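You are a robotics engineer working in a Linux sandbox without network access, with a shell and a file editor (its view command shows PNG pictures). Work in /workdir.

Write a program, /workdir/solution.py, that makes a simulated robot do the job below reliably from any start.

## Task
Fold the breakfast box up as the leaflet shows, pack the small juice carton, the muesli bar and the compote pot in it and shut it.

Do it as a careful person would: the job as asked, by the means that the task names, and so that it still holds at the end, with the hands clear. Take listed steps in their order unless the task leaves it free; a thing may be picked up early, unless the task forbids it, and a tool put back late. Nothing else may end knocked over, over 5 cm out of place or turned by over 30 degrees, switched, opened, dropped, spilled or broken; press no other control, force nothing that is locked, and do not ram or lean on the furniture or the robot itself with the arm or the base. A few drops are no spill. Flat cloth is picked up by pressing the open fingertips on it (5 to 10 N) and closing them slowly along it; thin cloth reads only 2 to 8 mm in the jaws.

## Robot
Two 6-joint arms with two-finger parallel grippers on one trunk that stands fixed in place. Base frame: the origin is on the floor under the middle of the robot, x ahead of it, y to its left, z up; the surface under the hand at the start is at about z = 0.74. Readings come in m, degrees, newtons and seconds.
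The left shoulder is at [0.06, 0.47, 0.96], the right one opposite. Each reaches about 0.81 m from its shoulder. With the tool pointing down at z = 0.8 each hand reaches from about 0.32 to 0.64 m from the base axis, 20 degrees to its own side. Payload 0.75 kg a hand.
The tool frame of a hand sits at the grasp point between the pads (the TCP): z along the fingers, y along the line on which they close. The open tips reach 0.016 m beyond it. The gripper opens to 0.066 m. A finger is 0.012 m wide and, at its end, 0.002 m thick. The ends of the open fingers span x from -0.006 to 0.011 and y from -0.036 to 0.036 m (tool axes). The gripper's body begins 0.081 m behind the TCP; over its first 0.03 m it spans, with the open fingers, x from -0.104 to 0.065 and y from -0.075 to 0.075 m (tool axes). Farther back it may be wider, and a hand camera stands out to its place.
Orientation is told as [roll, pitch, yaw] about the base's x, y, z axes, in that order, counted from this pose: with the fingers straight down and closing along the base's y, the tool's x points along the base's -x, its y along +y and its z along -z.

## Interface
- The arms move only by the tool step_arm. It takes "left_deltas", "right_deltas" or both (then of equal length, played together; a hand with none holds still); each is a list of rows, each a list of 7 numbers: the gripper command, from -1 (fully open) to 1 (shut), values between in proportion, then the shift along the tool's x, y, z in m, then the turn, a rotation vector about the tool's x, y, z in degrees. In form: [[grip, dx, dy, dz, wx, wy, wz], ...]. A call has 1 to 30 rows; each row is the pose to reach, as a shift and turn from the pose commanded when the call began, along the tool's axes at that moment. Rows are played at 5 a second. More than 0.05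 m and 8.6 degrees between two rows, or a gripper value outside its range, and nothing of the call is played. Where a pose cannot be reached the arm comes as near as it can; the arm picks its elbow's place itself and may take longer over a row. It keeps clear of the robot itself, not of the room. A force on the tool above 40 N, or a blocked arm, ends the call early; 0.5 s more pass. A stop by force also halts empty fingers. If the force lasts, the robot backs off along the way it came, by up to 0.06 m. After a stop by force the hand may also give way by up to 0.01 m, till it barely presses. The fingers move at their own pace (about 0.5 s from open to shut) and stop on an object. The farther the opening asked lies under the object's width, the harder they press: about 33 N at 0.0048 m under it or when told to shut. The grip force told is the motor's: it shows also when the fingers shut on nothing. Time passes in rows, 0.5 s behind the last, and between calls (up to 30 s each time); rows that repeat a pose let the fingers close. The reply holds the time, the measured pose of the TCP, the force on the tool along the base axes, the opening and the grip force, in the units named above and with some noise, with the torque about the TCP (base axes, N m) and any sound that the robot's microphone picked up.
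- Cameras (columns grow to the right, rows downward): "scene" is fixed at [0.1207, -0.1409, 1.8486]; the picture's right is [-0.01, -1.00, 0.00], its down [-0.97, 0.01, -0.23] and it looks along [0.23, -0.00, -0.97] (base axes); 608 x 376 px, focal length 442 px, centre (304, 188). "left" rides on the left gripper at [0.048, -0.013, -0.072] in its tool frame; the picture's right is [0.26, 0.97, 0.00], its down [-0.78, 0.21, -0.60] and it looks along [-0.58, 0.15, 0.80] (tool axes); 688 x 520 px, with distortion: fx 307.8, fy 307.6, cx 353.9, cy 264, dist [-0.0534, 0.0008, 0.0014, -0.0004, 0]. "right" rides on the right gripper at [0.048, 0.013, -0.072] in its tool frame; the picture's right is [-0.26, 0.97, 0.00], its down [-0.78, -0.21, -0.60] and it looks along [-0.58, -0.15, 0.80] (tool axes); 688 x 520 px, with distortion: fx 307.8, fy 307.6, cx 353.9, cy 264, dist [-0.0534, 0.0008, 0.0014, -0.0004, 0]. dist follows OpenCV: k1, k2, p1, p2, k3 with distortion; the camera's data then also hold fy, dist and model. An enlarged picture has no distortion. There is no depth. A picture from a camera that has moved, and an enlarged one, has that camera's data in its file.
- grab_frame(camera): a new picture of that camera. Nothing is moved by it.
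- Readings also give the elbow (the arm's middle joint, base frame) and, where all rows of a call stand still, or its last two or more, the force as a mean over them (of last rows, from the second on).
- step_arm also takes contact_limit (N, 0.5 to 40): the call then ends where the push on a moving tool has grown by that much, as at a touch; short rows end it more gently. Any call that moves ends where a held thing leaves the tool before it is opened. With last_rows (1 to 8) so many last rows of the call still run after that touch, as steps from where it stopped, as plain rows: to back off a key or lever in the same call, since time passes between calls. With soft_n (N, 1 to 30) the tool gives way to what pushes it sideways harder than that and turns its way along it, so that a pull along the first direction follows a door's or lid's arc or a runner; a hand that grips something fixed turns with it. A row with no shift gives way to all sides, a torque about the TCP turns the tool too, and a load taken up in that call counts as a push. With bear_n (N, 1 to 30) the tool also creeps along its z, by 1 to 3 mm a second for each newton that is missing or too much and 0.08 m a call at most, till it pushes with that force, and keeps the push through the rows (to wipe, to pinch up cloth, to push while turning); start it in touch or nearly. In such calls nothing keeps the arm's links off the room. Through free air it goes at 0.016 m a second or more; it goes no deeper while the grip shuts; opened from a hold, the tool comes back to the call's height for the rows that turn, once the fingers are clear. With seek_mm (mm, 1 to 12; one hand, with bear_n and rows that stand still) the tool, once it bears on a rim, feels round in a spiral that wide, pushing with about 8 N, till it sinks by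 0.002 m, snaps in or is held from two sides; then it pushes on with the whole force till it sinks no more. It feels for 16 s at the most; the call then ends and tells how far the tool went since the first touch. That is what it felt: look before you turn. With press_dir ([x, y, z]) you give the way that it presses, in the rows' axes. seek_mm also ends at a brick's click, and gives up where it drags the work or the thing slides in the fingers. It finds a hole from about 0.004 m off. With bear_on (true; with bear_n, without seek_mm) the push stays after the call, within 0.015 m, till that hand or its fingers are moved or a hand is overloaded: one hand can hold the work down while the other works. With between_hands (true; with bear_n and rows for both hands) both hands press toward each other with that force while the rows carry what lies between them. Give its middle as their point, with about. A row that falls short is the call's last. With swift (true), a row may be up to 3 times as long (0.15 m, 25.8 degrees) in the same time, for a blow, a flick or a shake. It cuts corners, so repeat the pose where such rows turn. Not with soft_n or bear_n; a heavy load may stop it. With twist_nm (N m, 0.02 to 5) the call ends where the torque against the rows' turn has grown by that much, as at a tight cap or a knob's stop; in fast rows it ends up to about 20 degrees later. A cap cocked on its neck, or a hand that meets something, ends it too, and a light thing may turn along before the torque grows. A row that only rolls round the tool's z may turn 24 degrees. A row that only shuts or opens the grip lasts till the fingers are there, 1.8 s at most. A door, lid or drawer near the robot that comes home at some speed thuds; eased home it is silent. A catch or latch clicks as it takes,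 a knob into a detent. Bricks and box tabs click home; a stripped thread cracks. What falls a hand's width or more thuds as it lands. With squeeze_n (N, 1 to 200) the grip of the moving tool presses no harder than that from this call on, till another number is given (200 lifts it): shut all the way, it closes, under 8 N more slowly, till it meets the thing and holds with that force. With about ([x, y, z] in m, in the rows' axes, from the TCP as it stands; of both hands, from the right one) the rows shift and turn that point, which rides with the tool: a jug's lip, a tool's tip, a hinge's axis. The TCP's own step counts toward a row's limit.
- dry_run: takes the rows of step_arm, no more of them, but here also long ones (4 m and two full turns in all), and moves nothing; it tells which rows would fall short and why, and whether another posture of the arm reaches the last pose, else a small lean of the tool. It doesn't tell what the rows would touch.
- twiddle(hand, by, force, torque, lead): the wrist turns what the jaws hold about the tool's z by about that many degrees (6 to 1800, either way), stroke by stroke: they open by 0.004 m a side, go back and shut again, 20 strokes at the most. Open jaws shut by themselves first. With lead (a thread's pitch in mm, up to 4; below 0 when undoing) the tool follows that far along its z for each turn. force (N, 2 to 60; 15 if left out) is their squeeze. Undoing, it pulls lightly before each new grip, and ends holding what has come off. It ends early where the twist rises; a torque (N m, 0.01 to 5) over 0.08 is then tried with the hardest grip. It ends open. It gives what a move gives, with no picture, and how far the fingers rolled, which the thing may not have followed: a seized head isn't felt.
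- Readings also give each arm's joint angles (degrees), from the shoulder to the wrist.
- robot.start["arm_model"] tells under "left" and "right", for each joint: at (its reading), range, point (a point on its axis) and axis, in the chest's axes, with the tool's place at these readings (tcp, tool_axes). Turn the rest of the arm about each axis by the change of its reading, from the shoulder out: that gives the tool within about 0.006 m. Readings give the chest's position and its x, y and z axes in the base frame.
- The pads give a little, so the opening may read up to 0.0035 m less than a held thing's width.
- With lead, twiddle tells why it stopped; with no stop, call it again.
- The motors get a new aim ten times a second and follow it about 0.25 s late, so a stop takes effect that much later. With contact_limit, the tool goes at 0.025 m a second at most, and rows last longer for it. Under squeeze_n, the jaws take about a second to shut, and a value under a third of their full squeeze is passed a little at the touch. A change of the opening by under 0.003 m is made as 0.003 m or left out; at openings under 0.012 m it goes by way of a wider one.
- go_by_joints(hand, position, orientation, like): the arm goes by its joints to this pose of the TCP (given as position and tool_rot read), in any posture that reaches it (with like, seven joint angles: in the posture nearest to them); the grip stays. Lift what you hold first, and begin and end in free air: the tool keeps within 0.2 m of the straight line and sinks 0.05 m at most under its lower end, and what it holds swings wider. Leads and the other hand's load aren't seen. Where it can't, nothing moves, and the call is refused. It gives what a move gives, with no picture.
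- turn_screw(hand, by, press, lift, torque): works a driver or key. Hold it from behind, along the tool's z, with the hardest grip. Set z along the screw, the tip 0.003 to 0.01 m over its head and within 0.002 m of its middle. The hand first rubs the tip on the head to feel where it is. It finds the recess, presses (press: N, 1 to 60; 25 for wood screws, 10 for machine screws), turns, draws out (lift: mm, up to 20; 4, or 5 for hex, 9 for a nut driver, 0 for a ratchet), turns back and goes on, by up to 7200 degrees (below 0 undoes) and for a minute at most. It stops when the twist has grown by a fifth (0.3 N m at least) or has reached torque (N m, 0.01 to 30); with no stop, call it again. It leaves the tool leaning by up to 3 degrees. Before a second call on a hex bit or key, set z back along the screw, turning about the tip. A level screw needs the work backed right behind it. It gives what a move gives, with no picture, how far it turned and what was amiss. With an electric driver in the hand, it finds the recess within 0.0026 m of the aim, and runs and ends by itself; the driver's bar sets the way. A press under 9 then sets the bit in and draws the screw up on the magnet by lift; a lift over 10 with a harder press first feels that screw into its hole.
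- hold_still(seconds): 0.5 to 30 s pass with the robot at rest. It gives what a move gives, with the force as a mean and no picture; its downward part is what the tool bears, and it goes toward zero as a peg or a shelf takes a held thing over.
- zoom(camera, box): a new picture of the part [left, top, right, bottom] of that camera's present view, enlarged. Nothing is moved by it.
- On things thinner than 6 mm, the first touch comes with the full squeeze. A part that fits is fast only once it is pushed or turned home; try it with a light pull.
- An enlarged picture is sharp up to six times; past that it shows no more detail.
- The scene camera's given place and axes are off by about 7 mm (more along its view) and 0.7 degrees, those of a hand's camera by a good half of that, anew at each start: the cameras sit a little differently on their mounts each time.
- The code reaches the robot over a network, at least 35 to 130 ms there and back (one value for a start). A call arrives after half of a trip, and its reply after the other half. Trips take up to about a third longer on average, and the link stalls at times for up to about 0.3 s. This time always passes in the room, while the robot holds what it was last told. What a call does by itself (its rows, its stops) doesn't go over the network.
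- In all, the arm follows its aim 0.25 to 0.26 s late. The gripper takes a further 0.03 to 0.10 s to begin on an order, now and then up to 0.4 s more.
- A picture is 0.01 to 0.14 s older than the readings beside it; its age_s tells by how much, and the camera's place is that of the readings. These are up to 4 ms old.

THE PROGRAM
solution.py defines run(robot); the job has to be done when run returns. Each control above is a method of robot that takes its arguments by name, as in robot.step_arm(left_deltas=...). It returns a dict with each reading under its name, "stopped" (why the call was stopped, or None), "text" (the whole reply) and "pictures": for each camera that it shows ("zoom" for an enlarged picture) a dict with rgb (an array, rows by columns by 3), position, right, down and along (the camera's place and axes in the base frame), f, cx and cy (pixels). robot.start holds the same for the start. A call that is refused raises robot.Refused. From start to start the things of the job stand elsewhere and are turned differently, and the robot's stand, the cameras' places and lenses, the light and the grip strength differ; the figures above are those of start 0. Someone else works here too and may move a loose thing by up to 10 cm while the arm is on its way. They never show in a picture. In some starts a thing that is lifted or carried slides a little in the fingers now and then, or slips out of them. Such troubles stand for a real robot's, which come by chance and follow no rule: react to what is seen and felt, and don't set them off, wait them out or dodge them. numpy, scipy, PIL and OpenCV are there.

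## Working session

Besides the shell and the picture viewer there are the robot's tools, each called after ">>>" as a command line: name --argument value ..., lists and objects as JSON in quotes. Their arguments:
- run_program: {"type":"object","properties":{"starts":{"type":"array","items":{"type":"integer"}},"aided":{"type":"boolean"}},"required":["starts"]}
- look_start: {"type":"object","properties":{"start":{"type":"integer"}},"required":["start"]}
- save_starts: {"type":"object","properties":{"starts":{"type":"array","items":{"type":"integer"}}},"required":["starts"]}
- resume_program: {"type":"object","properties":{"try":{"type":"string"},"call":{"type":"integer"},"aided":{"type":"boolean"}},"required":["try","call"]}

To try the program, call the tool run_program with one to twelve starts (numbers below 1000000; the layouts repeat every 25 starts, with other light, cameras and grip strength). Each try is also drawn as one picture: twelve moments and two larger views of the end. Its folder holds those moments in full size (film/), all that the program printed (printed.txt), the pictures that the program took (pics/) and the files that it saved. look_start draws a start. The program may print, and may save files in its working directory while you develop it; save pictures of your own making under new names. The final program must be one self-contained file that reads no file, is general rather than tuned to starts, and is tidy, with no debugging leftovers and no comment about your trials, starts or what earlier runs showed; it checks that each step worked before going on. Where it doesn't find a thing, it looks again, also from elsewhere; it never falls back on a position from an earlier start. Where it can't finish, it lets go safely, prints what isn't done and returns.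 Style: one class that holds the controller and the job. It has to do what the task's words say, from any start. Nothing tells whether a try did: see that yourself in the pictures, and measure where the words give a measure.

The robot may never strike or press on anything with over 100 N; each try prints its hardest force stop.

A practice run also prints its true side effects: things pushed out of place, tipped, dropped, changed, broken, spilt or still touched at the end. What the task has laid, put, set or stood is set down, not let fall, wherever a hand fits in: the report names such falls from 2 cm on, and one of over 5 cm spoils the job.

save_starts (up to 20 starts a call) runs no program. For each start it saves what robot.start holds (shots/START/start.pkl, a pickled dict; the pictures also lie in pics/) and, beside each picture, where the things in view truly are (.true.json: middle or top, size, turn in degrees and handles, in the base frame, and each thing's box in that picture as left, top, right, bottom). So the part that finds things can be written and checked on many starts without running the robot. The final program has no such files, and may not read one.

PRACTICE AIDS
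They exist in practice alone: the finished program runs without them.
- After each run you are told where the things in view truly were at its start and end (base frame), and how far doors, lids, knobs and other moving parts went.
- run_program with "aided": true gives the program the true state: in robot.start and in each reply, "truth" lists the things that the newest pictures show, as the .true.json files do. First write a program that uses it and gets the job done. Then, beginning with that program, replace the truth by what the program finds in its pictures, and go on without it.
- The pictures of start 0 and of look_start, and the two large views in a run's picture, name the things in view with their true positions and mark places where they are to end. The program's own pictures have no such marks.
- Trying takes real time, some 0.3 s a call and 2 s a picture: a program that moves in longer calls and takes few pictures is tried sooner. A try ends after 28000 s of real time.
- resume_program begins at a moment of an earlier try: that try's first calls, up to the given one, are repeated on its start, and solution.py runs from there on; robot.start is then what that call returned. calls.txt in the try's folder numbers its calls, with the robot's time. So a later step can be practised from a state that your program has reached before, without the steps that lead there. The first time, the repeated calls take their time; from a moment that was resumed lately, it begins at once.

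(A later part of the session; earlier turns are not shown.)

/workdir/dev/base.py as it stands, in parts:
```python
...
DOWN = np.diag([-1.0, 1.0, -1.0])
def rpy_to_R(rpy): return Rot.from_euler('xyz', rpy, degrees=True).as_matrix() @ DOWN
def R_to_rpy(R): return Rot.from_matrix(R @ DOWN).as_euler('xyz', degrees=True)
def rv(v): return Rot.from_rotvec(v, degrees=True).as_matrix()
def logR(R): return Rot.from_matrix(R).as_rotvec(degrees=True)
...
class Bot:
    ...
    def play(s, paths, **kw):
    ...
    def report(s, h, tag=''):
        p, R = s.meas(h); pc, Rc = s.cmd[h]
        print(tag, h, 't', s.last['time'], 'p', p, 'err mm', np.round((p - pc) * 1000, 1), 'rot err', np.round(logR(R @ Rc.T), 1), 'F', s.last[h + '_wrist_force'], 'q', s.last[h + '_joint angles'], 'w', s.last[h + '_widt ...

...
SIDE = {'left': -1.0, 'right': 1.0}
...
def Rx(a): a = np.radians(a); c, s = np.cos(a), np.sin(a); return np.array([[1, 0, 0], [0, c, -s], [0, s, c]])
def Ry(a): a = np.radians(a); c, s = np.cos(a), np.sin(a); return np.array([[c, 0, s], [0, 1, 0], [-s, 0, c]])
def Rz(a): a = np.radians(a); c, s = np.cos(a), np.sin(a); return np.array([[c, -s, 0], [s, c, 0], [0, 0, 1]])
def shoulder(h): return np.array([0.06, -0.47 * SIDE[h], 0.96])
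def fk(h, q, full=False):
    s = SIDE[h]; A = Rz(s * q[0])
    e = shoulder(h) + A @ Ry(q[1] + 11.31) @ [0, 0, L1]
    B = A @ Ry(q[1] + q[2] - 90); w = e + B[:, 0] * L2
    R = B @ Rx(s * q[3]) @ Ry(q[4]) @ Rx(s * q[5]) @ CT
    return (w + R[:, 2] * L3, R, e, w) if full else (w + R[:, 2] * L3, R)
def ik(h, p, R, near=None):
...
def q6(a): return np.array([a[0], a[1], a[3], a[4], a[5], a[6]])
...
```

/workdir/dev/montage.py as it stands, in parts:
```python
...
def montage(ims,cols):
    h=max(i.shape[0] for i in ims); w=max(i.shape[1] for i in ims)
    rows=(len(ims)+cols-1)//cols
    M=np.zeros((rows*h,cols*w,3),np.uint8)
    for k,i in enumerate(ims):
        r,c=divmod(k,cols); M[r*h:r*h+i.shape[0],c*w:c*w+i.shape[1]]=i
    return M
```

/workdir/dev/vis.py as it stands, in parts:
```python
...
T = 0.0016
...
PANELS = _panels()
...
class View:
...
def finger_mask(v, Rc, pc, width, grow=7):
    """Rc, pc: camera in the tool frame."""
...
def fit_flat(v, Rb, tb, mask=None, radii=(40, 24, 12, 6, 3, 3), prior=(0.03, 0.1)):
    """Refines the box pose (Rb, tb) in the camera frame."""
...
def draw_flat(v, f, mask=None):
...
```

>>> run_program --starts '[14,4]' --aided true

```text
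start 14: the program ran to its end; ended at 157 s after 116 calls; force stops 0; side effects: none; picture: runs/009_start14/film.png
truly, at the start (base frame, m): breakfast box middle [0.292, 0.058, 0.741], turned -88.0 degrees; small juice carton middle [0.486, -0.257, 0.756], turned 114.0 degrees; breakfast box inside top [0.296, 0.058, 0.742], turned -88.0 degrees; muesli bar middle [0.459, 0.269, 0.749], turned 77.0 degrees; compote pot middle [0.666, -0.156, 0.757], turned 39.0 degrees; breakfast box right outer wall middle [0.297, -0.077, 0.741], turned to 0.0 degrees (shut 90.0, open 0.0); breakfast box right wall top middle [0.298, -0.108, 0.741], turned to 0.0 degrees (shut 90.0, open 0.0); breakfast box left outer wall middle [0.288, 0.193, 0.741], turned to 0.0 degrees (shut 90.0, open 0.0); breakfast box right inner wall middle [0.299, -0.139, 0.741], turned to 0.0 degrees (shut 90.0, open 0.0); breakfast box right front ear middle [0.211, -0.074, 0.741], turned to -0.0 degrees (shut 90.0, open 0.0); breakfast box left back ear middle [0.374, 0.19, 0.741], turned to 0.0 degrees (shut 90.0, open 0.0); breakfast box left wall top middle [0.287, 0.224, 0.741], turned to 0.0 degrees (shut 90.0, open 0.0); breakfast box left inner wall middle [0.286, 0.255, 0.741], turned to 0.0 degrees (shut 90.0, open 0.0); breakfast box right back ear middle [0.383, -0.069, 0.741], turned to 0.0 degrees (shut 90.0, open 0.0); breakfast box left front ear middle [0.202, 0.184, 0.741], turned to -0.0 degrees (shut 90.0, open 0.0); breakfast box back wall middle [0.38, 0.061, 0.741], turned to -0.0 degrees (shut 90.0, open 0.0)
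truly, at the end (base frame, m): breakfast box middle [0.292, 0.058, 0.741], turned -88.0 degrees; small juice carton middle [0.486, -0.257, 0.756], turned 114.0 degrees; breakfast box inside top [0.296, 0.058, 0.742], turned -88.0 degrees; muesli bar middle [0.459, 0.269, 0.749], turned 77.0 degrees; compote pot middle [0.666, -0.156, 0.757], turned 39.0 degrees; breakfast box left inner wall middle [0.286, 0.255, 0.741], turned to 0.0 degrees (shut 90.0, open 0.0); breakfast box left wall top middle [0.287, 0.224, 0.741], turned to 0.0 degrees (shut 90.0, open 0.0); breakfast box left outer wall middle [0.288, 0.193, 0.741], turned to 0.0 degrees (shut 90.0, open 0.0); breakfast box left back ear middle [0.374, 0.19, 0.741], turned to 0.0 degrees (shut 90.0, open 0.0); breakfast box left front ear middle [0.202, 0.184, 0.741], turned to -0.0 degrees (shut 90.0, open 0.0); breakfast box left lid wing middle [0.464, 0.183, 0.741], turned to 0.0 degrees (shut 90.0, open 0.0); breakfast box right inner wall middle [0.299, -0.139, 0.741], turned to 0.0 degrees (shut 90.0, open 0.0); breakfast box back wall middle [0.38, 0.061, 0.741], turned to -0.0 degrees (shut 90.0, open 0.0); breakfast box right wall top middle [0.298, -0.108, 0.741], turned to 0.0 degrees (shut 90.0, open 0.0); breakfast box lid middle [0.466, 0.063, 0.741], turned to -0.0 degrees (shut 90.0, open 0.0); breakfast box front wall middle [0.205, 0.055, 0.741], turned to 0.0 degrees (shut 90.0, open 0.0)
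truly, parts that move: breakfast box right outer wall turns from 90 (shut) to 0 (open) degrees: 0 at the start, 0 to 0 on the way, 0 at the end; breakfast box right wall top turns from 90 (shut) to 0 (open) degrees: 0 at the start, 0 to 0 on the way, 0 at the end; breakfast box left outer wall turns from 90 (shut) to 0 (open) degrees: 0 at the start, 0 to 0 on the way, 0 at the end; breakfast box right inner wall turns from 90 (shut) to 0 (open) degrees: 0 at the start, 0 to 0 on the way, 0 at the end; breakfast box right front ear turns from 90 (shut) to 0 (open) degrees: -0 at the start, -0 to -0 on the way, -0 at the end; breakfast box left back ear turns from 90 (shut) to 0 (open) degrees: 0 at the start, 0 to 0 on the way, 0 at the end; breakfast box left wall top turns from 90 (shut) to 0 (open) degrees: 0 at the start, 0 to 0 on the way, 0 at the end; breakfast box left inner wall turns from 90 (shut) to 0 (open) degrees: 0 at the start, 0 to 0 on the way, 0 at the end

start 4: the program ran to its end; ended at 159 s after 116 calls; force stops 0; side effects: none; picture: runs/009_start4/film.png
truly, at the start (base frame, m): breakfast box middle [0.335, 0.022, 0.741], turned -89.0 degrees; small juice carton middle [0.486, -0.244, 0.756], turned 17.0 degrees; breakfast box inside top [0.339, 0.023, 0.742], turned -89.0 degrees; muesli bar middle [0.469, 0.465, 0.749], turned 146.0 degrees; compote pot middle [0.57, -0.087, 0.759], turned -17.0 degrees; breakfast box right front ear middle [0.251, -0.108, 0.741], turned to 0.0 degrees (shut 90.0, open 0.0); breakfast box right outer wall middle [0.337, -0.112, 0.741], turned to 0.0 degrees (shut 90.0, open 0.0); breakfast box right wall top middle [0.337, -0.144, 0.741], turned to -0.0 degrees (shut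 90.0, open 0.0); breakfast box front wall middle [0.248, 0.021, 0.741], turned to -0.0 degrees (shut 90.0, open 0.0); breakfast box right inner wall middle [0.338, -0.175, 0.741], turned to -0.0 degrees (shut 90.0, open 0.0); breakfast box right back ear middle [0.423, -0.105, 0.741], turned to 0.0 degrees (shut 90.0, open 0.0); breakfast box back wall middle [0.422, 0.024, 0.741], turned to 0.0 degrees (shut 90.0, open 0.0); breakfast box left outer wall middle [0.333, 0.157, 0.741], turned to -0.0 degrees (shut 90.0, open 0.0); breakfast box left wall top middle [0.332, 0.189, 0.741], turned to -0.0 degrees (shut 90.0, open 0.0); breakfast box left front ear middle [0.247, 0.15, 0.741], turned to -0.0 degrees (shut 90.0, open 0.0); breakfast box left inner wall middle [0.332, 0.22, 0.741], turned to -0.0 degrees (shut 90.0, open 0.0)
truly, at the end (base frame, m): breakfast box middle [0.335, 0.022, 0.741], turned -89.0 degrees; small juice carton middle [0.486, -0.244, 0.756], turned 17.0 degrees; breakfast box inside top [0.339, 0.023, 0.742], turned -89.0 degrees; muesli bar middle [0.469, 0.465, 0.749], turned 146.0 degrees; breakfast box left inner wall middle [0.332, 0.22, 0.741], turned to -0.0 degrees (shut 90.0, open 0.0); breakfast box left wall top middle [0.332, 0.189, 0.741], turned to -0.0 degrees (shut 90.0, open 0.0); breakfast box left outer wall middle [0.333, 0.157, 0.741], turned to -0.0 degrees (shut 90.0, open 0.0); breakfast box left back ear middle [0.419, 0.153, 0.741], turned to -0.0 degrees (shut 90.0, open 0.0); breakfast box left front ear middle [0.247, 0.15, 0.741], turned to -0.0 degrees (shut 90.0, open 0.0); breakfast box right inner wall middle [0.338, -0.175, 0.741], turned to -0.0 degrees (shut 90.0, open 0.0); breakfast box right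 wall top middle [0.337, -0.144, 0.741], turned to -0.0 degrees (shut 90.0, open 0.0); breakfast box left lid wing middle [0.509, 0.144, 0.741], turned to 0.0 degrees (shut 90.0, open 0.0); breakfast box right outer wall middle [0.337, -0.112, 0.741], turned to 0.0 degrees (shut 90.0, open 0.0); breakfast box right front ear middle [0.251, -0.108, 0.741], turned to 0.0 degrees (shut 90.0, open 0.0); breakfast box right back ear middle [0.423, -0.105, 0.741], turned to 0.0 degrees (shut 90.0, open 0.0); breakfast box back wall middle [0.422, 0.024, 0.741], turned to 0.0 degrees (shut 90.0, open 0.0)
truly, parts that move: breakfast box right front ear turns from 90 (shut) to 0 (open) degrees: 0 at the start, 0 to 0 on the way, 0 at the end; breakfast box right outer wall turns from 90 (shut) to 0 (open) degrees: 0 at the start, 0 to 0 on the way, 0 at the end; breakfast box right wall top turns from 90 (shut) to 0 (open) degrees: -0 at the start, -0 to -0 on the way, -0 at the end; breakfast box front wall turns from 90 (shut) to 0 (open) degrees: -0 at the start, -0 to -0 on the way, -0 at the end; breakfast box right inner wall turns from 90 (shut) to 0 (open) degrees: -0 at the start, -0 to -0 on the way, -0 at the end; breakfast box right back ear turns from 90 (shut) to 0 (open) degrees: 0 at the start, 0 to 0 on the way, 0 at the end; breakfast box back wall turns from 90 (shut) to 0 (open) degrees: 0 at the start, 0 to 0 on the way, 0 at the end; breakfast box left outer wall turns from 90 (shut) to 0 (open) degrees: -0 at the start, -0 to -0 on the way, -0 at the end
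```

```bash
cd /workdir; cat > dev/cal1.py <<'E'
import sys,pickle,glob; sys.path.insert(0,'/workdir/dev')
from vis import *; from montage import montage
out={}
for run in ('009_start14','009_start4'):
    log=pickle.load(open(f'/workdir/runs/{run}/log.pkl','rb')); ims=[]; res=[]
    for h,q0,q,last,pic,t in log:
        v=View(pic); p,R=np.array(last[h+'_position']),rpy_to_R(last[h+'_tool_rot'])
        Rc,pc=R.T@v.R,R.T@(v.pos-p)
        m=finger_mask(v,Rc,pc,last[h+'_width'],grow=14)
        C=np.array(t['centre']); C[2]=0.74; B=Rz(t['yaw'])
        t0=time.time(); f=fit_flat(v,v.R.T@B,v.R.T@(C-v.pos),m); dt=time.time()-t0
        ims.append(cv2.resize(draw_flat(v,f,m),None,fx=.6,fy=.6,interpolation=cv2.INTER_AREA))
        if f and f['n']>0.5*f['seen'] and f['n']>60:
            Rw=B@f['R'].T; pw=C-Rw@f['t']      # true camera
            Rt=Rw@Rc.T; pt=pw-Rt@pc
            res.append((h,q0,q,q6(last[h+'_joint angles']),p,R,pt,Rt,Rc,pc))
            if run.endswith('14'): print(h[0],f['n'],f['seen'],round(f['rms'],2),np.round((pt-p)*1000,1),np.round(logR(Rt@R.T),1),np.round(ik(h,pt,Rt,q)-ik(h,p,R,q),1),np.round(ik(h,p,R,q)-q,2))
    out[run]=res; print(len(res),dt)
    cv2.imwrite('/workdir/dev/a.png',montage(ims[::5],4))
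pickle.dump(out,open('/workdir/dev/cal1.pkl','wb'))
E
python3 dev/cal1.py
```

```text
r 150 153 0.17 [  0.7 -12.6   4.3] [ 1.3  1.9 -3.7] [-1.4 -1.7  2.4  2.6  0.5  0.6] [ 0.21 -0.59  0.35 -0.42 -0.47  0.89]
r 147 147 0.19 [-4.5 -5.9  9.3] [ 2.8  1.4 -3.4] [-0.4 -2.6  2.3  2.4 -1.2  1.7] [-0.37 -0.02  0.67  1.45 -0.51 -1.47]
r 82 137 0.28 [ 2.8 -8.2 -1. ] [ 3.6  0.1 -1.9] [-1.2 -3.3  6.6  1.9 -6.3  0.1] [-0.06 -0.36  0.3   0.02 -0.02  0.01]
r 149 149 0.17 [-0.8 -2.2 10.9] [ 3.1  1.1 -3. ] [-0.9 -2.   1.3  2.8 -0.8  1.1] [-0.12  1.57 -0.85  0.32  0.59 -0.38]
r 154 154 0.22 [ 4.8 -6.4 11.7] [ 2.1  2.5 -3.1] [-1.3 -1.8  1.9  3.4 -0.4  0.4] [ 0.11 -0.36  0.26 -0.67  0.75  0.72]
r 175 175 0.23 [ 0.8 -0.4 12.2] [ 2.2  1.2 -3.3] [-1.  -1.8  0.8  2.4 -0.3  1.5] [-0.09  0.92  0.52  0.05 -0.22 -0.22]
r 163 163 0.21 [ 0.6 -5.2 11.7] [ 2.5  1.9 -3.1] [-1.  -2.4  2.5  2.7 -1.3  1.3] [-0.02 -0.29  0.42 -0.11  0.29 -0.12]
r 118 118 0.24 [ 3.7 -7.7 11.8] [ 1.2  2.6 -3.3] [-1.1 -2.2  2.4  2.5 -0.4  1.3] [-0.22  0.44 -0.65 -0.32  0.44 -0.03]
r 150 150 0.19 [-0.  -6.3 12.6] [ 1.4  2.3 -3.4] [-0.7 -2.8  3.5  2.4 -1.4  1.5] [-0.13 -0.26  0.41  0.03 -0.09 -0.16]
r 66 68 0.19 [-1.5 -2.7 11.1] [ 1.9  0.8 -3.3] [-0.9 -2.1  1.7  2.1 -0.6  1.6] [-0.03  0.93 -0.06  0.53  0.09 -0.22]
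r 168 168 0.21 [ 2.  -8.3  9.7] [ 1.5  1.7 -3.8] [-1.2 -2.3  2.3  3.  -0.4  0.6] [ 0.07  1.09 -0.49  0.2   0.35  0.01]
r 129 129 0.19 [-3.5 -3.3 11.1] [ 2.2  1.  -3.2] [-0.5 -2.4  2.3  1.9 -1.1  2.1] [ 0.06 -0.23  0.3   0.21 -0.23 -0.26]
r 116 117 0.26 [-1.5 -4.2 12.2] [ 2.1  1.6 -3.1] [-0.7 -3.6  5.1  2.2 -2.6  1.7] [ 0.01  0.31 -0.82 -0.3   0.69  0.44]
r 135 136 0.21 [-2.3 -4.5 10.2] [ 2.4  1.  -3.5] [-0.8 -2.3  1.9  2.2 -0.8  1.6] [ 0.15  1.14 -0.36  0.42  0.47 -0.24]
r 161 161 0.28 [-4.1 -4.2 11.6] [ 2.6  1.7 -3.1] [-0.4 -2.9  3.   2.1 -1.7  2.2] [-0.05  0.06 -0.41  0.46  0.6  -0.18]
r 93 185 0.42 [ 2.5 -5.1 -4.7] [ 3.1 -1.3 -2.6] [-0.9 -1.   4.3  6.7 -4.7 -5.8] [-0.15  0.58  0.42  0.61  0.02 -0.3 ]
r 101 103 0.15 [-5.9 -4.6  9.8] [ 2.6  1.3 -3.4] [-0.1 -2.6  3.   1.8 -1.7  2.6] [-0.11 -0.43  0.25  0.62  0.19 -0.53]
r 119 119 0.2 [-0.7 -8.2  9. ] [ 1.3  1.5 -3.9] [-0.8 -2.3  2.5  2.5 -0.7  1.2] [ 0.11  1.28 -0.67 -0.11  0.02  0.53]
r 153 156 0.21 [ 1.1 -2.9 11.5] [ 2.7  1.4 -3.2] [-1.1 -1.9  1.   2.9 -0.4  0.9] [-0.12 -0.2   0.2   0.32  0.56  0.17]
r 165 167 0.24 [-0.8 -4.5 10.7] [ 2.   0.9 -3.6] [-1.1 -2.3  1.5  2.1 -0.3  1.5] [ 0.23  0.94 -0.45 -0.14  0.17 -0.17]
r 140 143 0.32 [ 1.1 -4.7 11.7] [ 1.2  1.3 -3.7] [-1.  -2.3  2.4  2.1 -0.9  1.4] [-0.18 -0.39  0.5  -0.08 -0.1  -0.23]
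r 134 134 0.21 [ 1.7 -5.9 11.1] [ 1.9  1.8 -3.1] [-1.1 -2.9  4.2  2.4 -2.   1.1] [ 0.05  0.46 -1.01  0.05  0.79  0.73]
r 143 144 0.25 [-1.5 -6.  10.3] [ 2.4  1.1 -3.7] [-0.8 -2.5  2.4  3.  -1.1  0.7] [-0.23  0.87 -0.43  1.08  0.45 -1.23]
r 175 175 0.26 [ 0.7 -4.6 12.3] [ 2.   1.7 -3.3] [-1.  -2.6  2.8  2.4 -1.4  1.3] [-0.13  0.04 -0.46 -0.18  0.6  -0.  ]
r 113 114 0.24 [-1.2 -2.8 11.4] [ 1.7  0.8 -3.3] [-0.8 -2.2  2.   1.9 -0.8  1.8] [ 0.01  1.08  0.3   0.25 -0.02  0.04]
r 209 209 0.22 [  3.3 -10.1   8.2] [ 1.5  1.6 -3.8] [-1.8 -2.1  1.8  2.3  0.4  0.8] [ 0.12  0.82 -0.29  0.63  0.41 -0.38]
r 163 163 0.17 [-3.3 -4.4 13. ] [ 1.7  2.2 -3.4] [-0.3 -2.6  2.6  1.9 -1.   2.5] [-0.04 -0.27  0.31 -0.23 -0.01  0.2 ]
r 97 97 0.17 [-8.5 -3.2  8.2] [ 2.8  1.4 -3.2] [ 0.3 -2.4  2.3  1.1 -1.   3.6] [-0.08  0.94 -0.69  0.51  0.72 -0.1 ]
l 133 133 0.2 [17.   4.4  5.8] [-3.3  3.6  6.2] [-2.3  0.3 -0.7  3.7  1.1  2.6] [-0.   -0.58 -0.54 -0.67  0.17  0.66]
l 89 89 0.14 [14.8 -0.6 10.9] [-3.1  3.9  5.6] [-1.4  0.1 -0.6  4.6  0.4  2.5] [ 0.03 -0.29  0.72  0.87 -0.07 -0.45]
l 127 127 0.2 [17.2  2.7  5.5] [-3.1  3.5  6.4] [-2.2  0.4 -0.7  4.1  1.1  2.2] [-0.03  0.68 -0.42  0.1   0.17 -0.01]
l 74 74 0.21 [ 3.1  1.6 -2.3] [-3.5  2.8  5.9] [-2.1  0.4 -0.3  5.2 -0.2  1. ] [ 0.18 -0.48  0.3   0.27 -0.07 -0.24]
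l 125 126 0.24 [-3.7  7.9 -7.7] [-3.1  2.7  6.6] [-1.7  0.   0.9  4.5 -0.8  2.4] [-0.01 -0.36  0.24  0.24  0.13 -0.04]
l 166 166 0.26 [ 3.6 -1.   2.2] [-3.2  3.7  6. ] [-1.6  0.2 -0.1  5.6  0.2  1.1] [-0.01 -0.52  0.71  0.7  -0.5  -0.51]
l 121 121 0.18 [-2.1  0.2 -3.4] [-3.6  3.5  5. ] [-1.7  0.1  0.2  5.1 -0.1  1.8] [-0.22 -0.61  0.62  0.43 -0.12 -0.24]
l 68 68 0.16 [11.7 -0.6  9.8] [-3.3  3.8  5.8] [-1.2 -0.1 -0.1  5.1  0.2  2.1] [ 0.42 -0.44 -0.44 -0.17 -0.34  0.54]
l 118 118 0.15 [ 2.6  5.6 -5.1] [-2.7  3.6  5.4] [-2.   0.   0.   4.6 -0.2  1.7] [-0.1   1.25 -0.55  0.09  0.39 -0.22]
l 160 161 0.26 [ 4.3 -0.6  2.6] [-2.9  4.2  5.9] [-1.6  0.1 -0.2  5.6  0.3  1.2] [ 0.05 -0.59  0.3  -0.68  0.5   0.3 ]
l 158 160 0.21 [16.8  1.3  7. ] [-3.3  2.6  6.5] [-1.8  0.5 -0.6  4.8  1.   1.8] [ 0.26  0.44 -0.45  0.46  0.18 -0.15]
l 122 122 0.23 [10.8  0.6  3.7] [-3.   3.6  6.3] [-2.1  0.4 -0.6  5.5  0.7  0.9] [-0.01 -0.43  0.63  0.78 -0.34 -0.55]
l 79 79 0.17 [ 5.8 -2.3 11.6] [-3.1  4.3  4.6] [-1.2 -0.2  0.1  4.9  0.2  2.3] [ 0.29 -0.39  0.44 -0.06 -0.19  0.61]
l 160 161 0.2 [5.8 0.3 2.5] [-3.   3.8  6.1] [-1.5  0.1 -0.   6.2  0.3  0.6] [-0.11  0.98 -0.85  0.4   0.49 -0.34]
l 121 121 0.14 [ 0.6  4.6 -3.6] [-2.6  3.9  6.4] [-1.3  0.1  0.3  4.6 -0.   2.5] [-0.06 -0.65  0.59 -0.23 -0.18  0.42]
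l 134 135 0.12 [17.7  3.6  8.1] [-3.5  2.8  6.3] [-1.8  0.3 -0.7  4.4  0.9  2.3] [ 0.06  0.76 -0.52  0.08  0.28 -0.05]
l 122 124 0.15 [-2.7 -2.1  4.3] [-2.9  3.4  5.4] [-1.4 -0.6  1.3  5.  -0.2  1.9] [-0.09 -0.43  0.48  0.12 -0.22  0.04]
l 119 120 0.19 [ 0.   0.4 -2. ] [-3.1  3.8  5.6] [-1.6  0.3 -0.2  5.   0.2  1.8] [ 0.04  1.22  0.2  -0.11 -0.09 -0.01]
l 160 160 0.24 [ 1.7 -0.4 -0.4] [-2.9  3.6  5.1] [-2.   0.3 -0.1  4.8 -0.1  1.4] [ 0.23  1.39 -0.49 -0.03  0.36 -0.25]
l 197 197 0.27 [ 9.6 -3.1  7.9] [-2.8  4.2  5.3] [-1.8  0.4 -0.5  5.   0.5  1.6] [ 0.21  0.99 -0.73 -0.52  0.48  0.82]
l 121 121 0.23 [9.5 1.4 4.3] [-3.7  3.6  5.9] [-1.6  0.3 -0.5  5.5  0.6  1.2] [ 0.14 -0.37 -0.69 -0.42  0.65  0.74]
l 126 127 0.22 [ 0.4  1.6 -3. ] [-2.8  3.7  6. ] [-1.8  0.3 -0.2  5.1 -0.1  1.5] [-0.06 -0.28  0.1   0.34  0.07 -0.38]
l 173 173 0.3 [ 8.1 -4.3  6.7] [-3.5  3.   5.8] [-1.8  0.5 -0.7  5.   0.7  1.7] [-0.02  0.22 -0.59  0.09  0.08 -0.19]
51 0.02425241470336914
56 0.028723478317260742
```

View /workdir/dev/a.png

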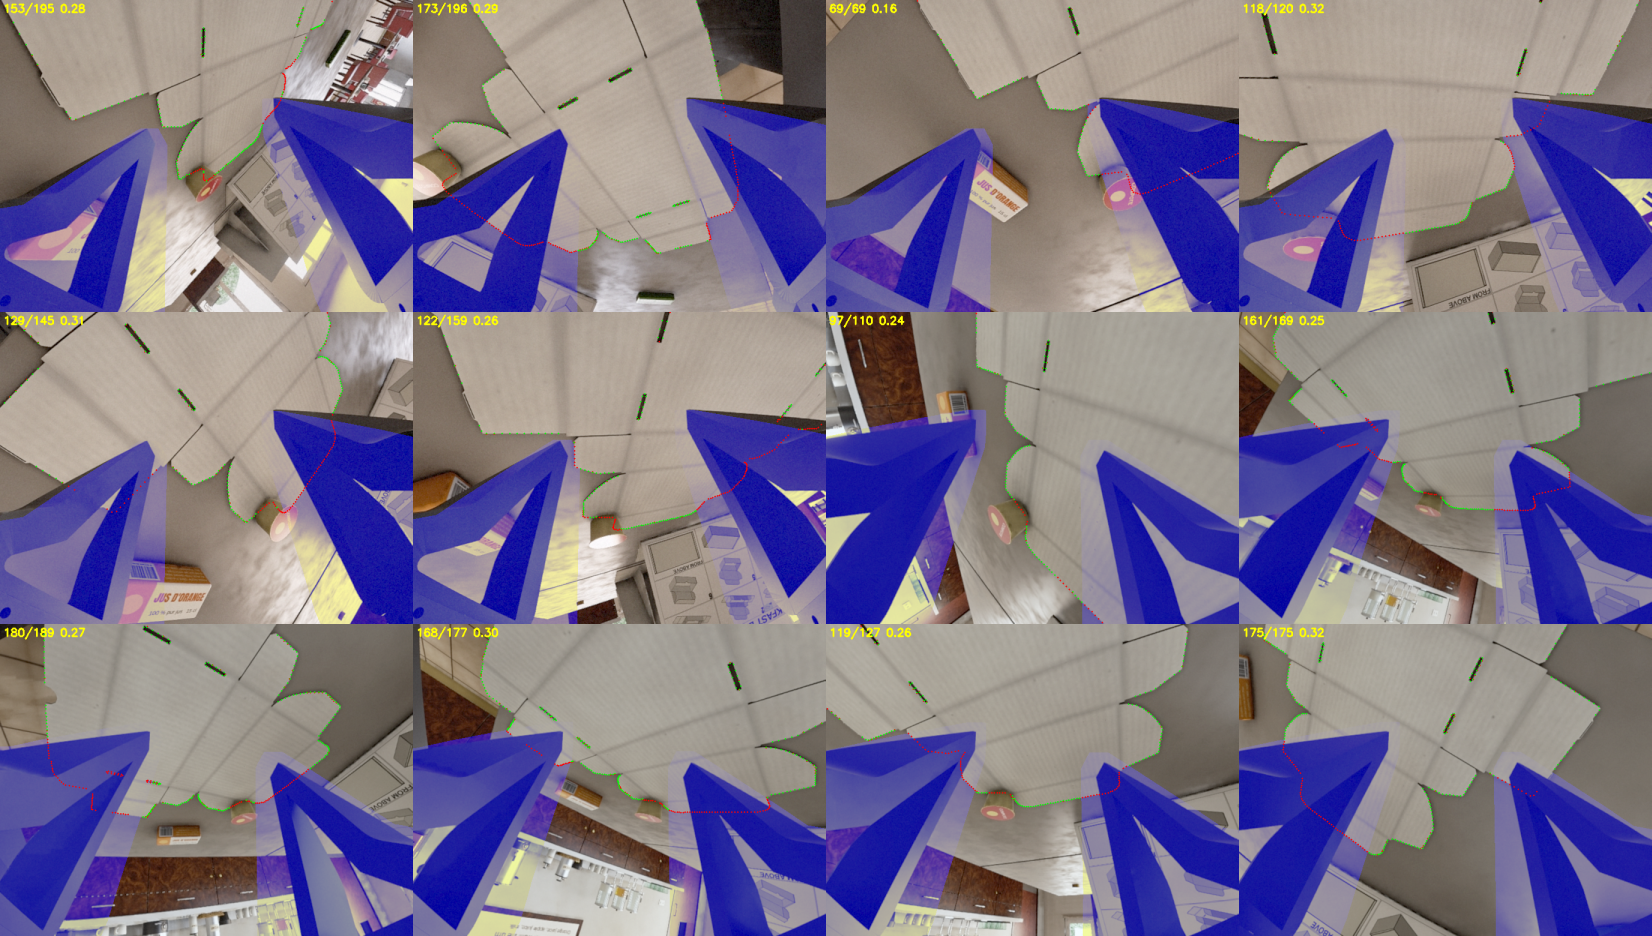

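```bash
cd /workdir; cat > dev/cal2.py <<'E'
import sys,pickle,glob; sys.path.insert(0,'/workdir/dev')
from base import *
from scipy.optimize import least_squares
out=pickle.load(open('/workdir/dev/cal1.pkl','rb'))
def grav(h,q):
    p,R,e,w=fk(h,q,True); s=SIDE[h]; S=shoulder(h); A=Rz(s*q[0]); B=A@Ry(q[1]+q[2]-90)
    ax=[np.array([0,0,s]),A[:,1],A[:,1],s*B[:,0],(B@Rx(s*q[3]))[:,1],s*R[:,2]]; pt=[S,S,e,w,w,w]
    ms=[(0.8,(S+2*e)/3,1),(0.35,(e+w)/2,2),(0.4,e*.2+w*.8,2),(0.25,w+R[:,2]*0.05,4),(0.55,w+R[:,2]*0.105-R[:,0]*0.025,5)]
    return np.array([sum(ax[j]@np.cross(c-pt[j],[0,0,-9.81*m]) for m,c,k in ms if k>=j) for j in range(6)])
for run,res in out.items():
  for h in ('right','left'):
    D=[r for r in res if r[0]==h]
    Q=[ik(h,r[4],r[5],r[2]) for r in D]; G=[grav(h,q) for q in Q]
    for mode in ('off','off+sag','off+sag+play','off+sag+dir'):
        def resid(x):
            o=[]
            for r,q,g in zip(D,Q,G):
                dq=x[:6].copy()
                if 'sag' in mode: dq+=x[15:21]*g
                if 'play' in mode: dq+=x[21:27]*np.tanh(g/0.05)
                if 'dir' in mode: dq+=x[21:27]*np.sign(r[2]-r[1])
                p,R=fk(h,q+dq); pc=r[9]+x[6:9]/1000; Rc=rv(x[9:12])@r[8]
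                Rw=Rz(x[14])@r[7]@r[8]; pw=Rz(x[14])@(r[6]+r[7]@r[9]-[0.3,0,0])+[0.3+x[12]/1000,x[13]/1000,0]
                Rt=Rw@Rc.T; pt=pw-Rt@pc
                o.append(np.r_[(pt-p)*1000,logR(Rt@R.T)*4])
            return np.r_[np.ravel(o),x[:6]/10,x[6:9]/4,x[9:12]/.4,x[12:14]/.4,x[14]/.3,x[15:]/5]
        s=least_squares(resid,np.zeros(27),loss='soft_l1'); e=resid(s.x)[:6*len(D)].reshape(-1,6); e[:,3:]/=4
        print(run,h,mode,'res',np.round(1.48*np.median(abs(e),0),2),'off',s.x[:6].round(1),'cam',s.x[6:12].round(1),'sag',s.x[15:21].round(2),'pl',s.x[21:].round(2))
    d=np.array([ (q-r[2])*np.sign(r[2]-r[1]) for q,r in zip(Q,D)]); print('  friction lag',np.median(d,0).round(2),d.std(0).round(2))
print(G[0],G[1])
E
python3 dev/cal2.py
```

```text
009_start14 right off res [0.85 0.53 0.8  0.17 0.13 0.13] off [-0.3 -0.7  0.6  1.9 -0.9  2.5] cam [ 2.5 -3.6 -7.8 -0.2 -0.3  0. ] sag [0. 0. 0. 0. 0. 0.] pl [0. 0. 0. 0. 0. 0.]
009_start14 right off+sag res [0.78 0.55 0.78 0.13 0.1  0.12] off [-0.3 -0.9  0.8  1.9 -0.8  2.4] cam [ 2.5 -3.6 -7.7 -0.2 -0.3  0. ] sag [ 0.    0.02 -0.03  0.25 -0.51  1.02] pl [0. 0. 0. 0. 0. 0.]
009_start14 right off+sag+play res [0.72 0.54 0.78 0.14 0.11 0.14] off [-0.3 -0.7  0.6  1.9 -0.8  2.4] cam [ 2.5 -3.6 -7.7 -0.2 -0.3  0. ] sag [ 0.    0.02 -0.03 -0.08 -0.63  0.  ] pl [-0.   -0.18  0.15  0.06  0.05  0.09]
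009_start14 right off+sag+dir res [0.75 0.47 0.76 0.16 0.1  0.14] off [-0.4 -1.   0.8  1.9 -0.8  2.4] cam [ 2.5 -3.6 -7.6 -0.2 -0.3  0. ] sag [ 0.    0.02 -0.04  0.09 -0.57  1.09] pl [ 0.02 -0.   -0.02 -0.03 -0.02  0.02]
  friction lag [-0.06 -0.44 -0.3  -0.23 -0.06 -0.17] [0.13 0.49 0.48 0.42 0.43 0.44]
009_start14 left off res [0.44 0.39 0.63 0.12 0.08 0.13] off [-1.7 -0.3  0.2  4.7  0.4  2.1] cam [-1.4 -3.1  3.3  0.3  0.   0. ] sag [0. 0. 0. 0. 0. 0.] pl [0. 0. 0. 0. 0. 0.]
009_start14 left off+sag res [0.53 0.34 0.4  0.11 0.09 0.13] off [-1.7 -0.7  0.5  4.7  0.4  2.1] cam [-1.4 -3.1  3.5  0.2  0.   0. ] sag [ 0.    0.04 -0.06 -0.01 -0.07 -0.43] pl [0. 0. 0. 0. 0. 0.]
009_start14 left off+sag+play res [0.51 0.33 0.42 0.11 0.09 0.14] off [-1.7 -0.5  0.4  4.7  0.4  2.1] cam [-1.4 -3.1  3.4  0.2  0.   0. ] sag [ 0.    0.03 -0.04  0.2   0.03  0.79] pl [ 0.   -0.13  0.1  -0.06 -0.04 -0.15]
009_start14 left off+sag+dir res [0.51 0.28 0.44 0.09 0.09 0.11] off [-1.7 -0.7  0.5  4.7  0.3  2.2] cam [-1.4 -3.1  3.5  0.2  0.   0. ] sag [-0.    0.03 -0.05 -0.03 -0.11 -0.7 ] pl [ 0.01 -0.01 -0.02 -0.   -0.03 -0.01]
  friction lag [-0.06 -0.52 -0.52 -0.24 -0.17 -0.24] [0.12 0.43 0.3  0.35 0.28 0.36]
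009_start4 right off res [0.32 0.43 0.56 0.11 0.07 0.08] off [-0.   0.1 -0.1  0.1 -0.  -0.1] cam [-4.5 -0.5  0.8  0.5 -0.4 -0. ] sag [0. 0. 0. 0. 0. 0.] pl [0. 0. 0. 0. 0. 0.]
009_start4 right off+sag res [0.41 0.38 0.52 0.11 0.1  0.1 ] off [-0.  -0.   0.2  0.2  0.  -0.1] cam [-4.5 -0.4  1.   0.5 -0.4 -0. ] sag [-0.    0.01 -0.09  0.17  0.05  0.4 ] pl [0. 0. 0. 0. 0. 0.]
009_start4 right off+sag+play res [0.4  0.37 0.49 0.11 0.09 0.09] off [-0.  -0.   0.2  0.1 -0.  -0.1] cam [-4.5 -0.4  1.   0.5 -0.4 -0. ] sag [ 0.    0.01 -0.09  0.28 -0.11  0.76] pl [ 0.   -0.    0.04 -0.02  0.08 -0.02]
009_start4 right off+sag+dir res [0.43 0.46 0.49 0.11 0.09 0.09] off [-0.  -0.1  0.3  0.1  0.  -0.1] cam [-4.5 -0.4  1.1  0.5 -0.4 -0. ] sag [ 0.    0.02 -0.11  0.08  0.1   0.41] pl [ 0.02 -0.02 -0.02 -0.02  0.    0.  ]
  friction lag [-0.04 -0.29 -0.16 -0.25 -0.06 -0.04] [0.15 0.58 0.44 0.4  0.3  0.29]
009_start4 left off res [0.38 0.46 0.36 0.1  0.1  0.07] off [ 0.8 -0.1  0.3 -2.  -1.2  2.7] cam [-2.4 -0.5  5.2  0.   0.1  0. ] sag [0. 0. 0. 0. 0. 0.] pl [0. 0. 0. 0. 0. 0.]
009_start4 left off+sag res [0.24 0.4  0.39 0.1  0.11 0.07] off [ 0.8 -0.3  0.9 -1.9 -1.2  2.7] cam [-2.4 -0.5  5.5  0.   0.1  0. ] sag [ 0.    0.04 -0.16  0.13  0.14  1.09] pl [0. 0. 0. 0. 0. 0.]
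009_start4 left off+sag+play res [0.21 0.43 0.41 0.09 0.08 0.08] off [ 0.8 -0.3  0.7 -1.9 -1.2  2.7] cam [-2.4 -0.5  5.6  0.   0.1  0. ] sag [-0.    0.04 -0.18 -0.1   0.05  0.7 ] pl [ 0.   -0.07  0.18  0.07  0.04  0.07]
009_start4 left off+sag+dir res [0.25 0.41 0.39 0.08 0.09 0.06] off [ 0.8 -0.3  0.8 -1.9 -1.2  2.7] cam [-2.4 -0.5  5.6  0.   0.1  0. ] sag [-0.    0.04 -0.17  0.11  0.18  1.3 ] pl [-0.01  0.01  0.01 -0.04  0.01 -0.03]
  friction lag [-0.12 -0.61 -0.31 -0.12 -0.09 -0.03] [0.1  0.49 0.33 0.34 0.29 0.37]
[ 0.      4.4098  2.9274 -0.2416 -0.0722  0.0522] [ 0.      7.3914  3.6841 -0.0732  0.2458  0.0575]
```

```bash
cd /workdir
cat > solution.py <<'E'
import sys,os,pickle; sys.path.insert(0,'/workdir/dev')
from base import *
def run(robot):
    b=Bot(robot)
    rng=np.random.default_rng(2); log=[]
    for k in range(6):
        Q={}
        for h in ('right','left'):
            s=SIDE[h]
            while True:
                p=np.array([rng.uniform(0.32,0.44),-s*rng.uniform(0.13,0.25),rng.uniform(0.85,0.88)])
                R=Rx(s*rng.uniform(-5,40))@Ry(rng.uniform(-15,15))@Rz(s*rng.uniform(-40,40))@DOWN
                q=ik(h,p,R)
                if q is not None and q[4]>30 and q[1]<58: break
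            rpy=np.round(R_to_rpy(R),2); R=rpy_to_R(rpy)
            b.last=robot.go_by_joints(hand=h,position=[float(x) for x in p],orientation=[float(x) for x in rpy]); b.cmd[h]=(p,R); Q[h]=ik(h,p,R)
            if k==0: print(b.last['text'][-200:]); b.report(h)
        base=dict(Q)
        for i in range(14):
            paths={}; n=[1,4,12][i%3]; old=dict(Q)
            for h in Q:
                sg=np.where(rng.random(6)<0.5,-1,1); sg=np.where(abs(Q[h]-base[h])>1.8,-np.sign(Q[h]-base[h]),sg)
                q=Q[h]+sg*rng.uniform(1.8,2.6,6)*[0.7,1,1,1,1,1]
                paths[h]=[fk(h,Q[h]+(q-Q[h])*(j+1)/n)+(-1,) for j in range(n)]; Q[h]=q
            try: b.play(paths)
            except robot.Refused as e: Q=old; continue
            l1=dict(b.last)
            if i%2: b.last=robot.hold_still(seconds=1.5)
            for h in Q: log.append((h,k,n,old[h],Q[h],l1,dict(b.last)))
    pickle.dump(log,open('log.pkl','wb'))
E
```

```text
(no output)
```

>>> run_program --starts '[14,10]'

```text
start 14: the program ran to its end; ended at 244 s after 137 calls; force stops 0; side effects: none; picture: runs/010_start14/film.png
truly, at the start (base frame, m): breakfast box middle [0.292, 0.058, 0.741], turned -88.0 degrees; small juice carton middle [0.486, -0.257, 0.756], turned 114.0 degrees; breakfast box inside top [0.296, 0.058, 0.742], turned -88.0 degrees; muesli bar middle [0.459, 0.269, 0.749], turned 77.0 degrees; compote pot middle [0.666, -0.156, 0.757], turned 39.0 degrees; breakfast box right outer wall middle [0.297, -0.077, 0.741], turned to 0.0 degrees (shut 90.0, open 0.0); breakfast box right wall top middle [0.298, -0.108, 0.741], turned to 0.0 degrees (shut 90.0, open 0.0); breakfast box left outer wall middle [0.288, 0.193, 0.741], turned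 to 0.0 degrees (shut 90.0, open 0.0); breakfast box right inner wall middle [0.299, -0.139, 0.741], turned to 0.0 degrees (shut 90.0, open 0.0); breakfast box right front ear middle [0.211, -0.074, 0.741], turned to -0.0 degrees (shut 90.0, open 0.0); breakfast box left back ear middle [0.374, 0.19, 0.741], turned to 0.0 degrees (shut 90.0, open 0.0); breakfast box left wall top middle [0.287, 0.224, 0.741], turned to 0.0 degrees (shut 90.0, open 0.0); breakfast box left inner wall middle [0.286, 0.255, 0.741], turned to 0.0 degrees (shut 90.0, open 0.0); breakfast box right back ear middle [0.383, -0.069, 0.741], turned to 0.0 degrees (shut 90.0, open 0.0); breakfast box left front ear middle [0.202, 0.184, 0.741], turned to -0.0 degrees (shut 90.0, open 0.0); breakfast box back wall middle [0.38, 0.061, 0.741], turned to -0.0 degrees (shut 90.0, open 0.0)
truly, at the end (base frame, m): breakfast box middle [0.292, 0.058, 0.741], turned -88.0 degrees; small juice carton middle [0.486, -0.257, 0.756], turned 114.0 degrees; breakfast box inside top [0.296, 0.058, 0.742], turned -88.0 degrees; muesli bar middle [0.459, 0.269, 0.749], turned 77.0 degrees; compote pot middle [0.666, -0.156, 0.757], turned 39.0 degrees; breakfast box left back ear middle [0.374, 0.19, 0.741], turned to 0.0 degrees (shut 90.0, open 0.0); breakfast box left lid wing middle [0.464, 0.183, 0.741], turned to 0.0 degrees (shut 90.0, open 0.0); breakfast box left outer wall middle [0.288, 0.193, 0.741], turned to 0.0 degrees (shut 90.0, open 0.0); breakfast box left wall top middle [0.287, 0.224, 0.741], turned to 0.0 degrees (shut 90.0, open 0.0); breakfast box left inner wall middle [0.286, 0.255, 0.741], turned to 0.0 degrees (shut 90.0, open 0.0); breakfast box right inner wall middle [0.299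, -0.139, 0.741], turned to 0.0 degrees (shut 90.0, open 0.0); breakfast box back wall middle [0.38, 0.061, 0.741], turned to -0.0 degrees (shut 90.0, open 0.0); breakfast box lid middle [0.466, 0.063, 0.741], turned to -0.0 degrees (shut 90.0, open 0.0); breakfast box right wall top middle [0.298, -0.108, 0.741], turned to 0.0 degrees (shut 90.0, open 0.0); breakfast box right back ear middle [0.383, -0.069, 0.741], turned to 0.0 degrees (shut 90.0, open 0.0); breakfast box tuck flap middle [0.549, 0.066, 0.741], turned to -0.0 degrees (shut 90.0, open 0.0)
truly, parts that move: breakfast box right outer wall turns from 90 (shut) to 0 (open) degrees: 0 at the start, 0 to 0 on the way, 0 at the end; breakfast box right wall top turns from 90 (shut) to 0 (open) degrees: 0 at the start, 0 to 0 on the way, 0 at the end; breakfast box left outer wall turns from 90 (shut) to 0 (open) degrees: 0 at the start, 0 to 0 on the way, 0 at the end; breakfast box right inner wall turns from 90 (shut) to 0 (open) degrees: 0 at the start, 0 to 0 on the way, 0 at the end; breakfast box right front ear turns from 90 (shut) to 0 (open) degrees: -0 at the start, -0 to -0 on the way, -0 at the end; breakfast box left back ear turns from 90 (shut) to 0 (open) degrees: 0 at the start, 0 to 0 on the way, 0 at the end; breakfast box left wall top turns from 90 (shut) to 0 (open) degrees: 0 at the start, 0 to 0 on the way, 0 at the end; breakfast box left inner wall turns from 90 (shut) to 0 (open) degrees: 0 at the start, 0 to 0 on the way, 0 at the end

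right_joint angles: [45.5, 21.9, 0.0, 96.7, 1.6, 64.4, 26.5]
right_elbow: [0.1771, -0.3509, 1.2158]
chest position: [0.0, -0.0, 0.9601]
chest axes: [[1.0, 0.0, 0.0], [0.0, 1.0, 0.0], [0.0, 0.0, 1.0]]
 right t 1.5 p [ 0.3509 -0.1665  0.8732] err mm [-0.5 -0.7 -1.2] rot err [-0.3  0.1 -0.1] F [1.7, 0.6, 4.9] q [45.5, 21.9, 0.0, 96.7, 1.6, 64.4, 26.5] w 0.0659

right_joint angles: [45.5, 21.9, 0.0, 96.7, 1.6, 64.3, 26.5]
right_elbow: [0.1771, -0.3509, 1.2158]
chest position: [0.0, -0.0, 0.9601]
chest axes: [[1.0, 0.0, 0.0], [0.0, 1.0, 0.0], [0.0, 0.0, 1.0]]
 left t 3.3 p [0.3412 0.1368 0.8568] err mm [-1.3  0.2 -1.4] rot err [ 0.5  0.2 -0.4] F [2.1, -1.1, 5.0] q [41.1, 18.0, 0.0, 110.8, 30.8, 40.8, 46.5] w 0.0659

start 10: the program ran to its end; ended at 242 s after 137 calls; force stops 0; side effects: none; picture: runs/010_start10/film.png
truly, at the start (base frame, m): breakfast box middle [0.277, 0.073, 0.741], turned -76.0 degrees; small juice carton middle [0.581, -0.082, 0.756], turned -20.0 degrees; breakfast box inside top [0.281, 0.074, 0.742], turned -76.0 degrees; muesli bar middle [0.334, 0.384, 0.749], turned -160.0 degrees; compote pot middle [0.579, -0.272, 0.757], turned -10.0 degrees; breakfast box left lid wing middle [0.419, 0.231, 0.741], turned to 0.0 degrees (shut 90.0, open 0.0); breakfast box left back ear middle [0.329, 0.219, 0.741], turned to 0.0 degrees (shut 90.0, open 0.0); breakfast box lid middle [0.446, 0.115, 0.741], turned to -0.0 degrees (shut 90.0, open 0.0); breakfast box tuck flap middle [0.526, 0.135, 0.741], turned to -0.0 degrees (shut 90.0, open 0.0); breakfast box back wall middle [0.362, 0.094, 0.741], turned to -0.0 degrees (shut 90.0, open 0.0); breakfast box left outer wall middle [0.244, 0.204, 0.741], turned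 to 0.0 degrees (shut 90.0, open 0.0); breakfast box left wall top middle [0.237, 0.234, 0.741], turned to 0.0 degrees (shut 90.0, open 0.0); breakfast box left inner wall middle [0.229, 0.264, 0.741], turned to 0.0 degrees (shut 90.0, open 0.0); leaflet middle [0.741, 0.178, 0.873], turned -84.0 degrees; breakfast box right lid wing middle [0.476, 0.0, 0.741], turned to 0.0 degrees (shut 90.0, open 0.0); breakfast box left front ear middle [0.162, 0.178, 0.741], turned to -0.0 degrees (shut 90.0, open 0.0)
truly, at the end (base frame, m): breakfast box middle [0.277, 0.073, 0.741], turned -76.0 degrees; small juice carton middle [0.581, -0.082, 0.756], turned -20.0 degrees; muesli bar middle [0.334, 0.384, 0.749], turned -160.0 degrees; compote pot middle [0.579, -0.272, 0.757], turned -10.0 degrees; breakfast box left lid wing middle [0.419, 0.231, 0.741], turned to 0.0 degrees (shut 90.0, open 0.0); breakfast box left back ear middle [0.329, 0.219, 0.741], turned to 0.0 degrees (shut 90.0, open 0.0); breakfast box lid middle [0.446, 0.115, 0.741], turned to -0.0 degrees (shut 90.0, open 0.0); breakfast box back wall middle [0.362, 0.094, 0.741], turned to -0.0 degrees (shut 90.0, open 0.0); breakfast box tuck flap middle [0.526, 0.135, 0.741], turned to -0.0 degrees (shut 90.0, open 0.0); breakfast box right inner wall middle [0.325, -0.118, 0.741], turned to 0.0 degrees (shut 90.0, open 0.0); breakfast box left outer wall middle [0.244, 0.204, 0.741], turned to 0.0 degrees (shut 90.0, open 0.0); breakfast box left wall top middle [0.237, 0.234, 0.741], turned to 0.0 degrees (shut 90.0, open 0.0); breakfast box right wall top middle [0.317, -0.088, 0.741], turned to 0.0 degrees (shut 90.0, open 0.0); breakfast box left inner wall middle [0.229, 0.264, 0.741], turned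 to 0.0 degrees (shut 90.0, open 0.0); breakfast box right outer wall middle [0.309, -0.058, 0.741], turned to 0.0 degrees (shut 90.0, open 0.0); breakfast box right back ear middle [0.391, -0.032, 0.741], turned to 0.0 degrees (shut 90.0, open 0.0)
truly, parts that move: breakfast box left lid wing turns from 90 (shut) to 0 (open) degrees: 0 at the start, 0 to 0 on the way, 0 at the end; breakfast box left back ear turns from 90 (shut) to 0 (open) degrees: 0 at the start, 0 to 0 on the way, 0 at the end; breakfast box lid turns from 90 (shut) to 0 (open) degrees: -0 at the start, -0 to -0 on the way, -0 at the end; breakfast box tuck flap turns from 90 (shut) to 0 (open) degrees: -0 at the start, -0 to -0 on the way, -0 at the end; breakfast box back wall turns from 90 (shut) to 0 (open) degrees: -0 at the start, -0 to -0 on the way, -0 at the end; breakfast box left outer wall turns from 90 (shut) to 0 (open) degrees: 0 at the start, 0 to 0 on the way, 0 at the end; breakfast box left wall top turns from 90 (shut) to 0 (open) degrees: 0 at the start, 0 to 0 on the way, 0 at the end; breakfast box left inner wall turns from 90 (shut) to 0 (open) degrees: 0 at the start, 0 to 0 on the way, 0 at the end
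ght_joint angles: [45.4, 22.0, 0.0, 96.9, 1.8, 64.4, 26.3]
right_elbow: [0.1779, -0.3511, 1.2159]
chest position: [0.0002, 0.0001, 0.96]
chest axes: [[1.0, 0.0, 0.0], [0.0, 1.0, 0.0], [0.0, 0.0, 1.0]]
 right t 2.4 p [ 0.3505 -0.1679  0.8715] err mm [-0.9 -2.1 -2.9] rot err [-0.4  0.4  0. ] F [-2.2, -0.9, 3.2] q [45.4, 22.0, 0.0, 96.9, 1.8, 64.4, 26.3] w 0.066
ght_joint angles: [45.4, 22.0, 0.0, 96.9, 1.8, 64.4, 26.3]
right_elbow: [0.1779, -0.3511, 1.2159]
chest position: [0.0002, 0.0001, 0.96]
chest axes: [[1.0, 0.0, 0.0], [0.0, 1.0, 0.0], [0.0, 0.0, 1.0]]
 left t 4.0 p [0.3422 0.1385 0.8561] err mm [-0.3  1.9 -2.1] rot err [ 0.4  0.3 -0.4] F [1.7, -0.9, 4.7] q [40.7, 18.1, 0.0, 110.8, 30.9, 40.9, 46.1] w 0.066
```

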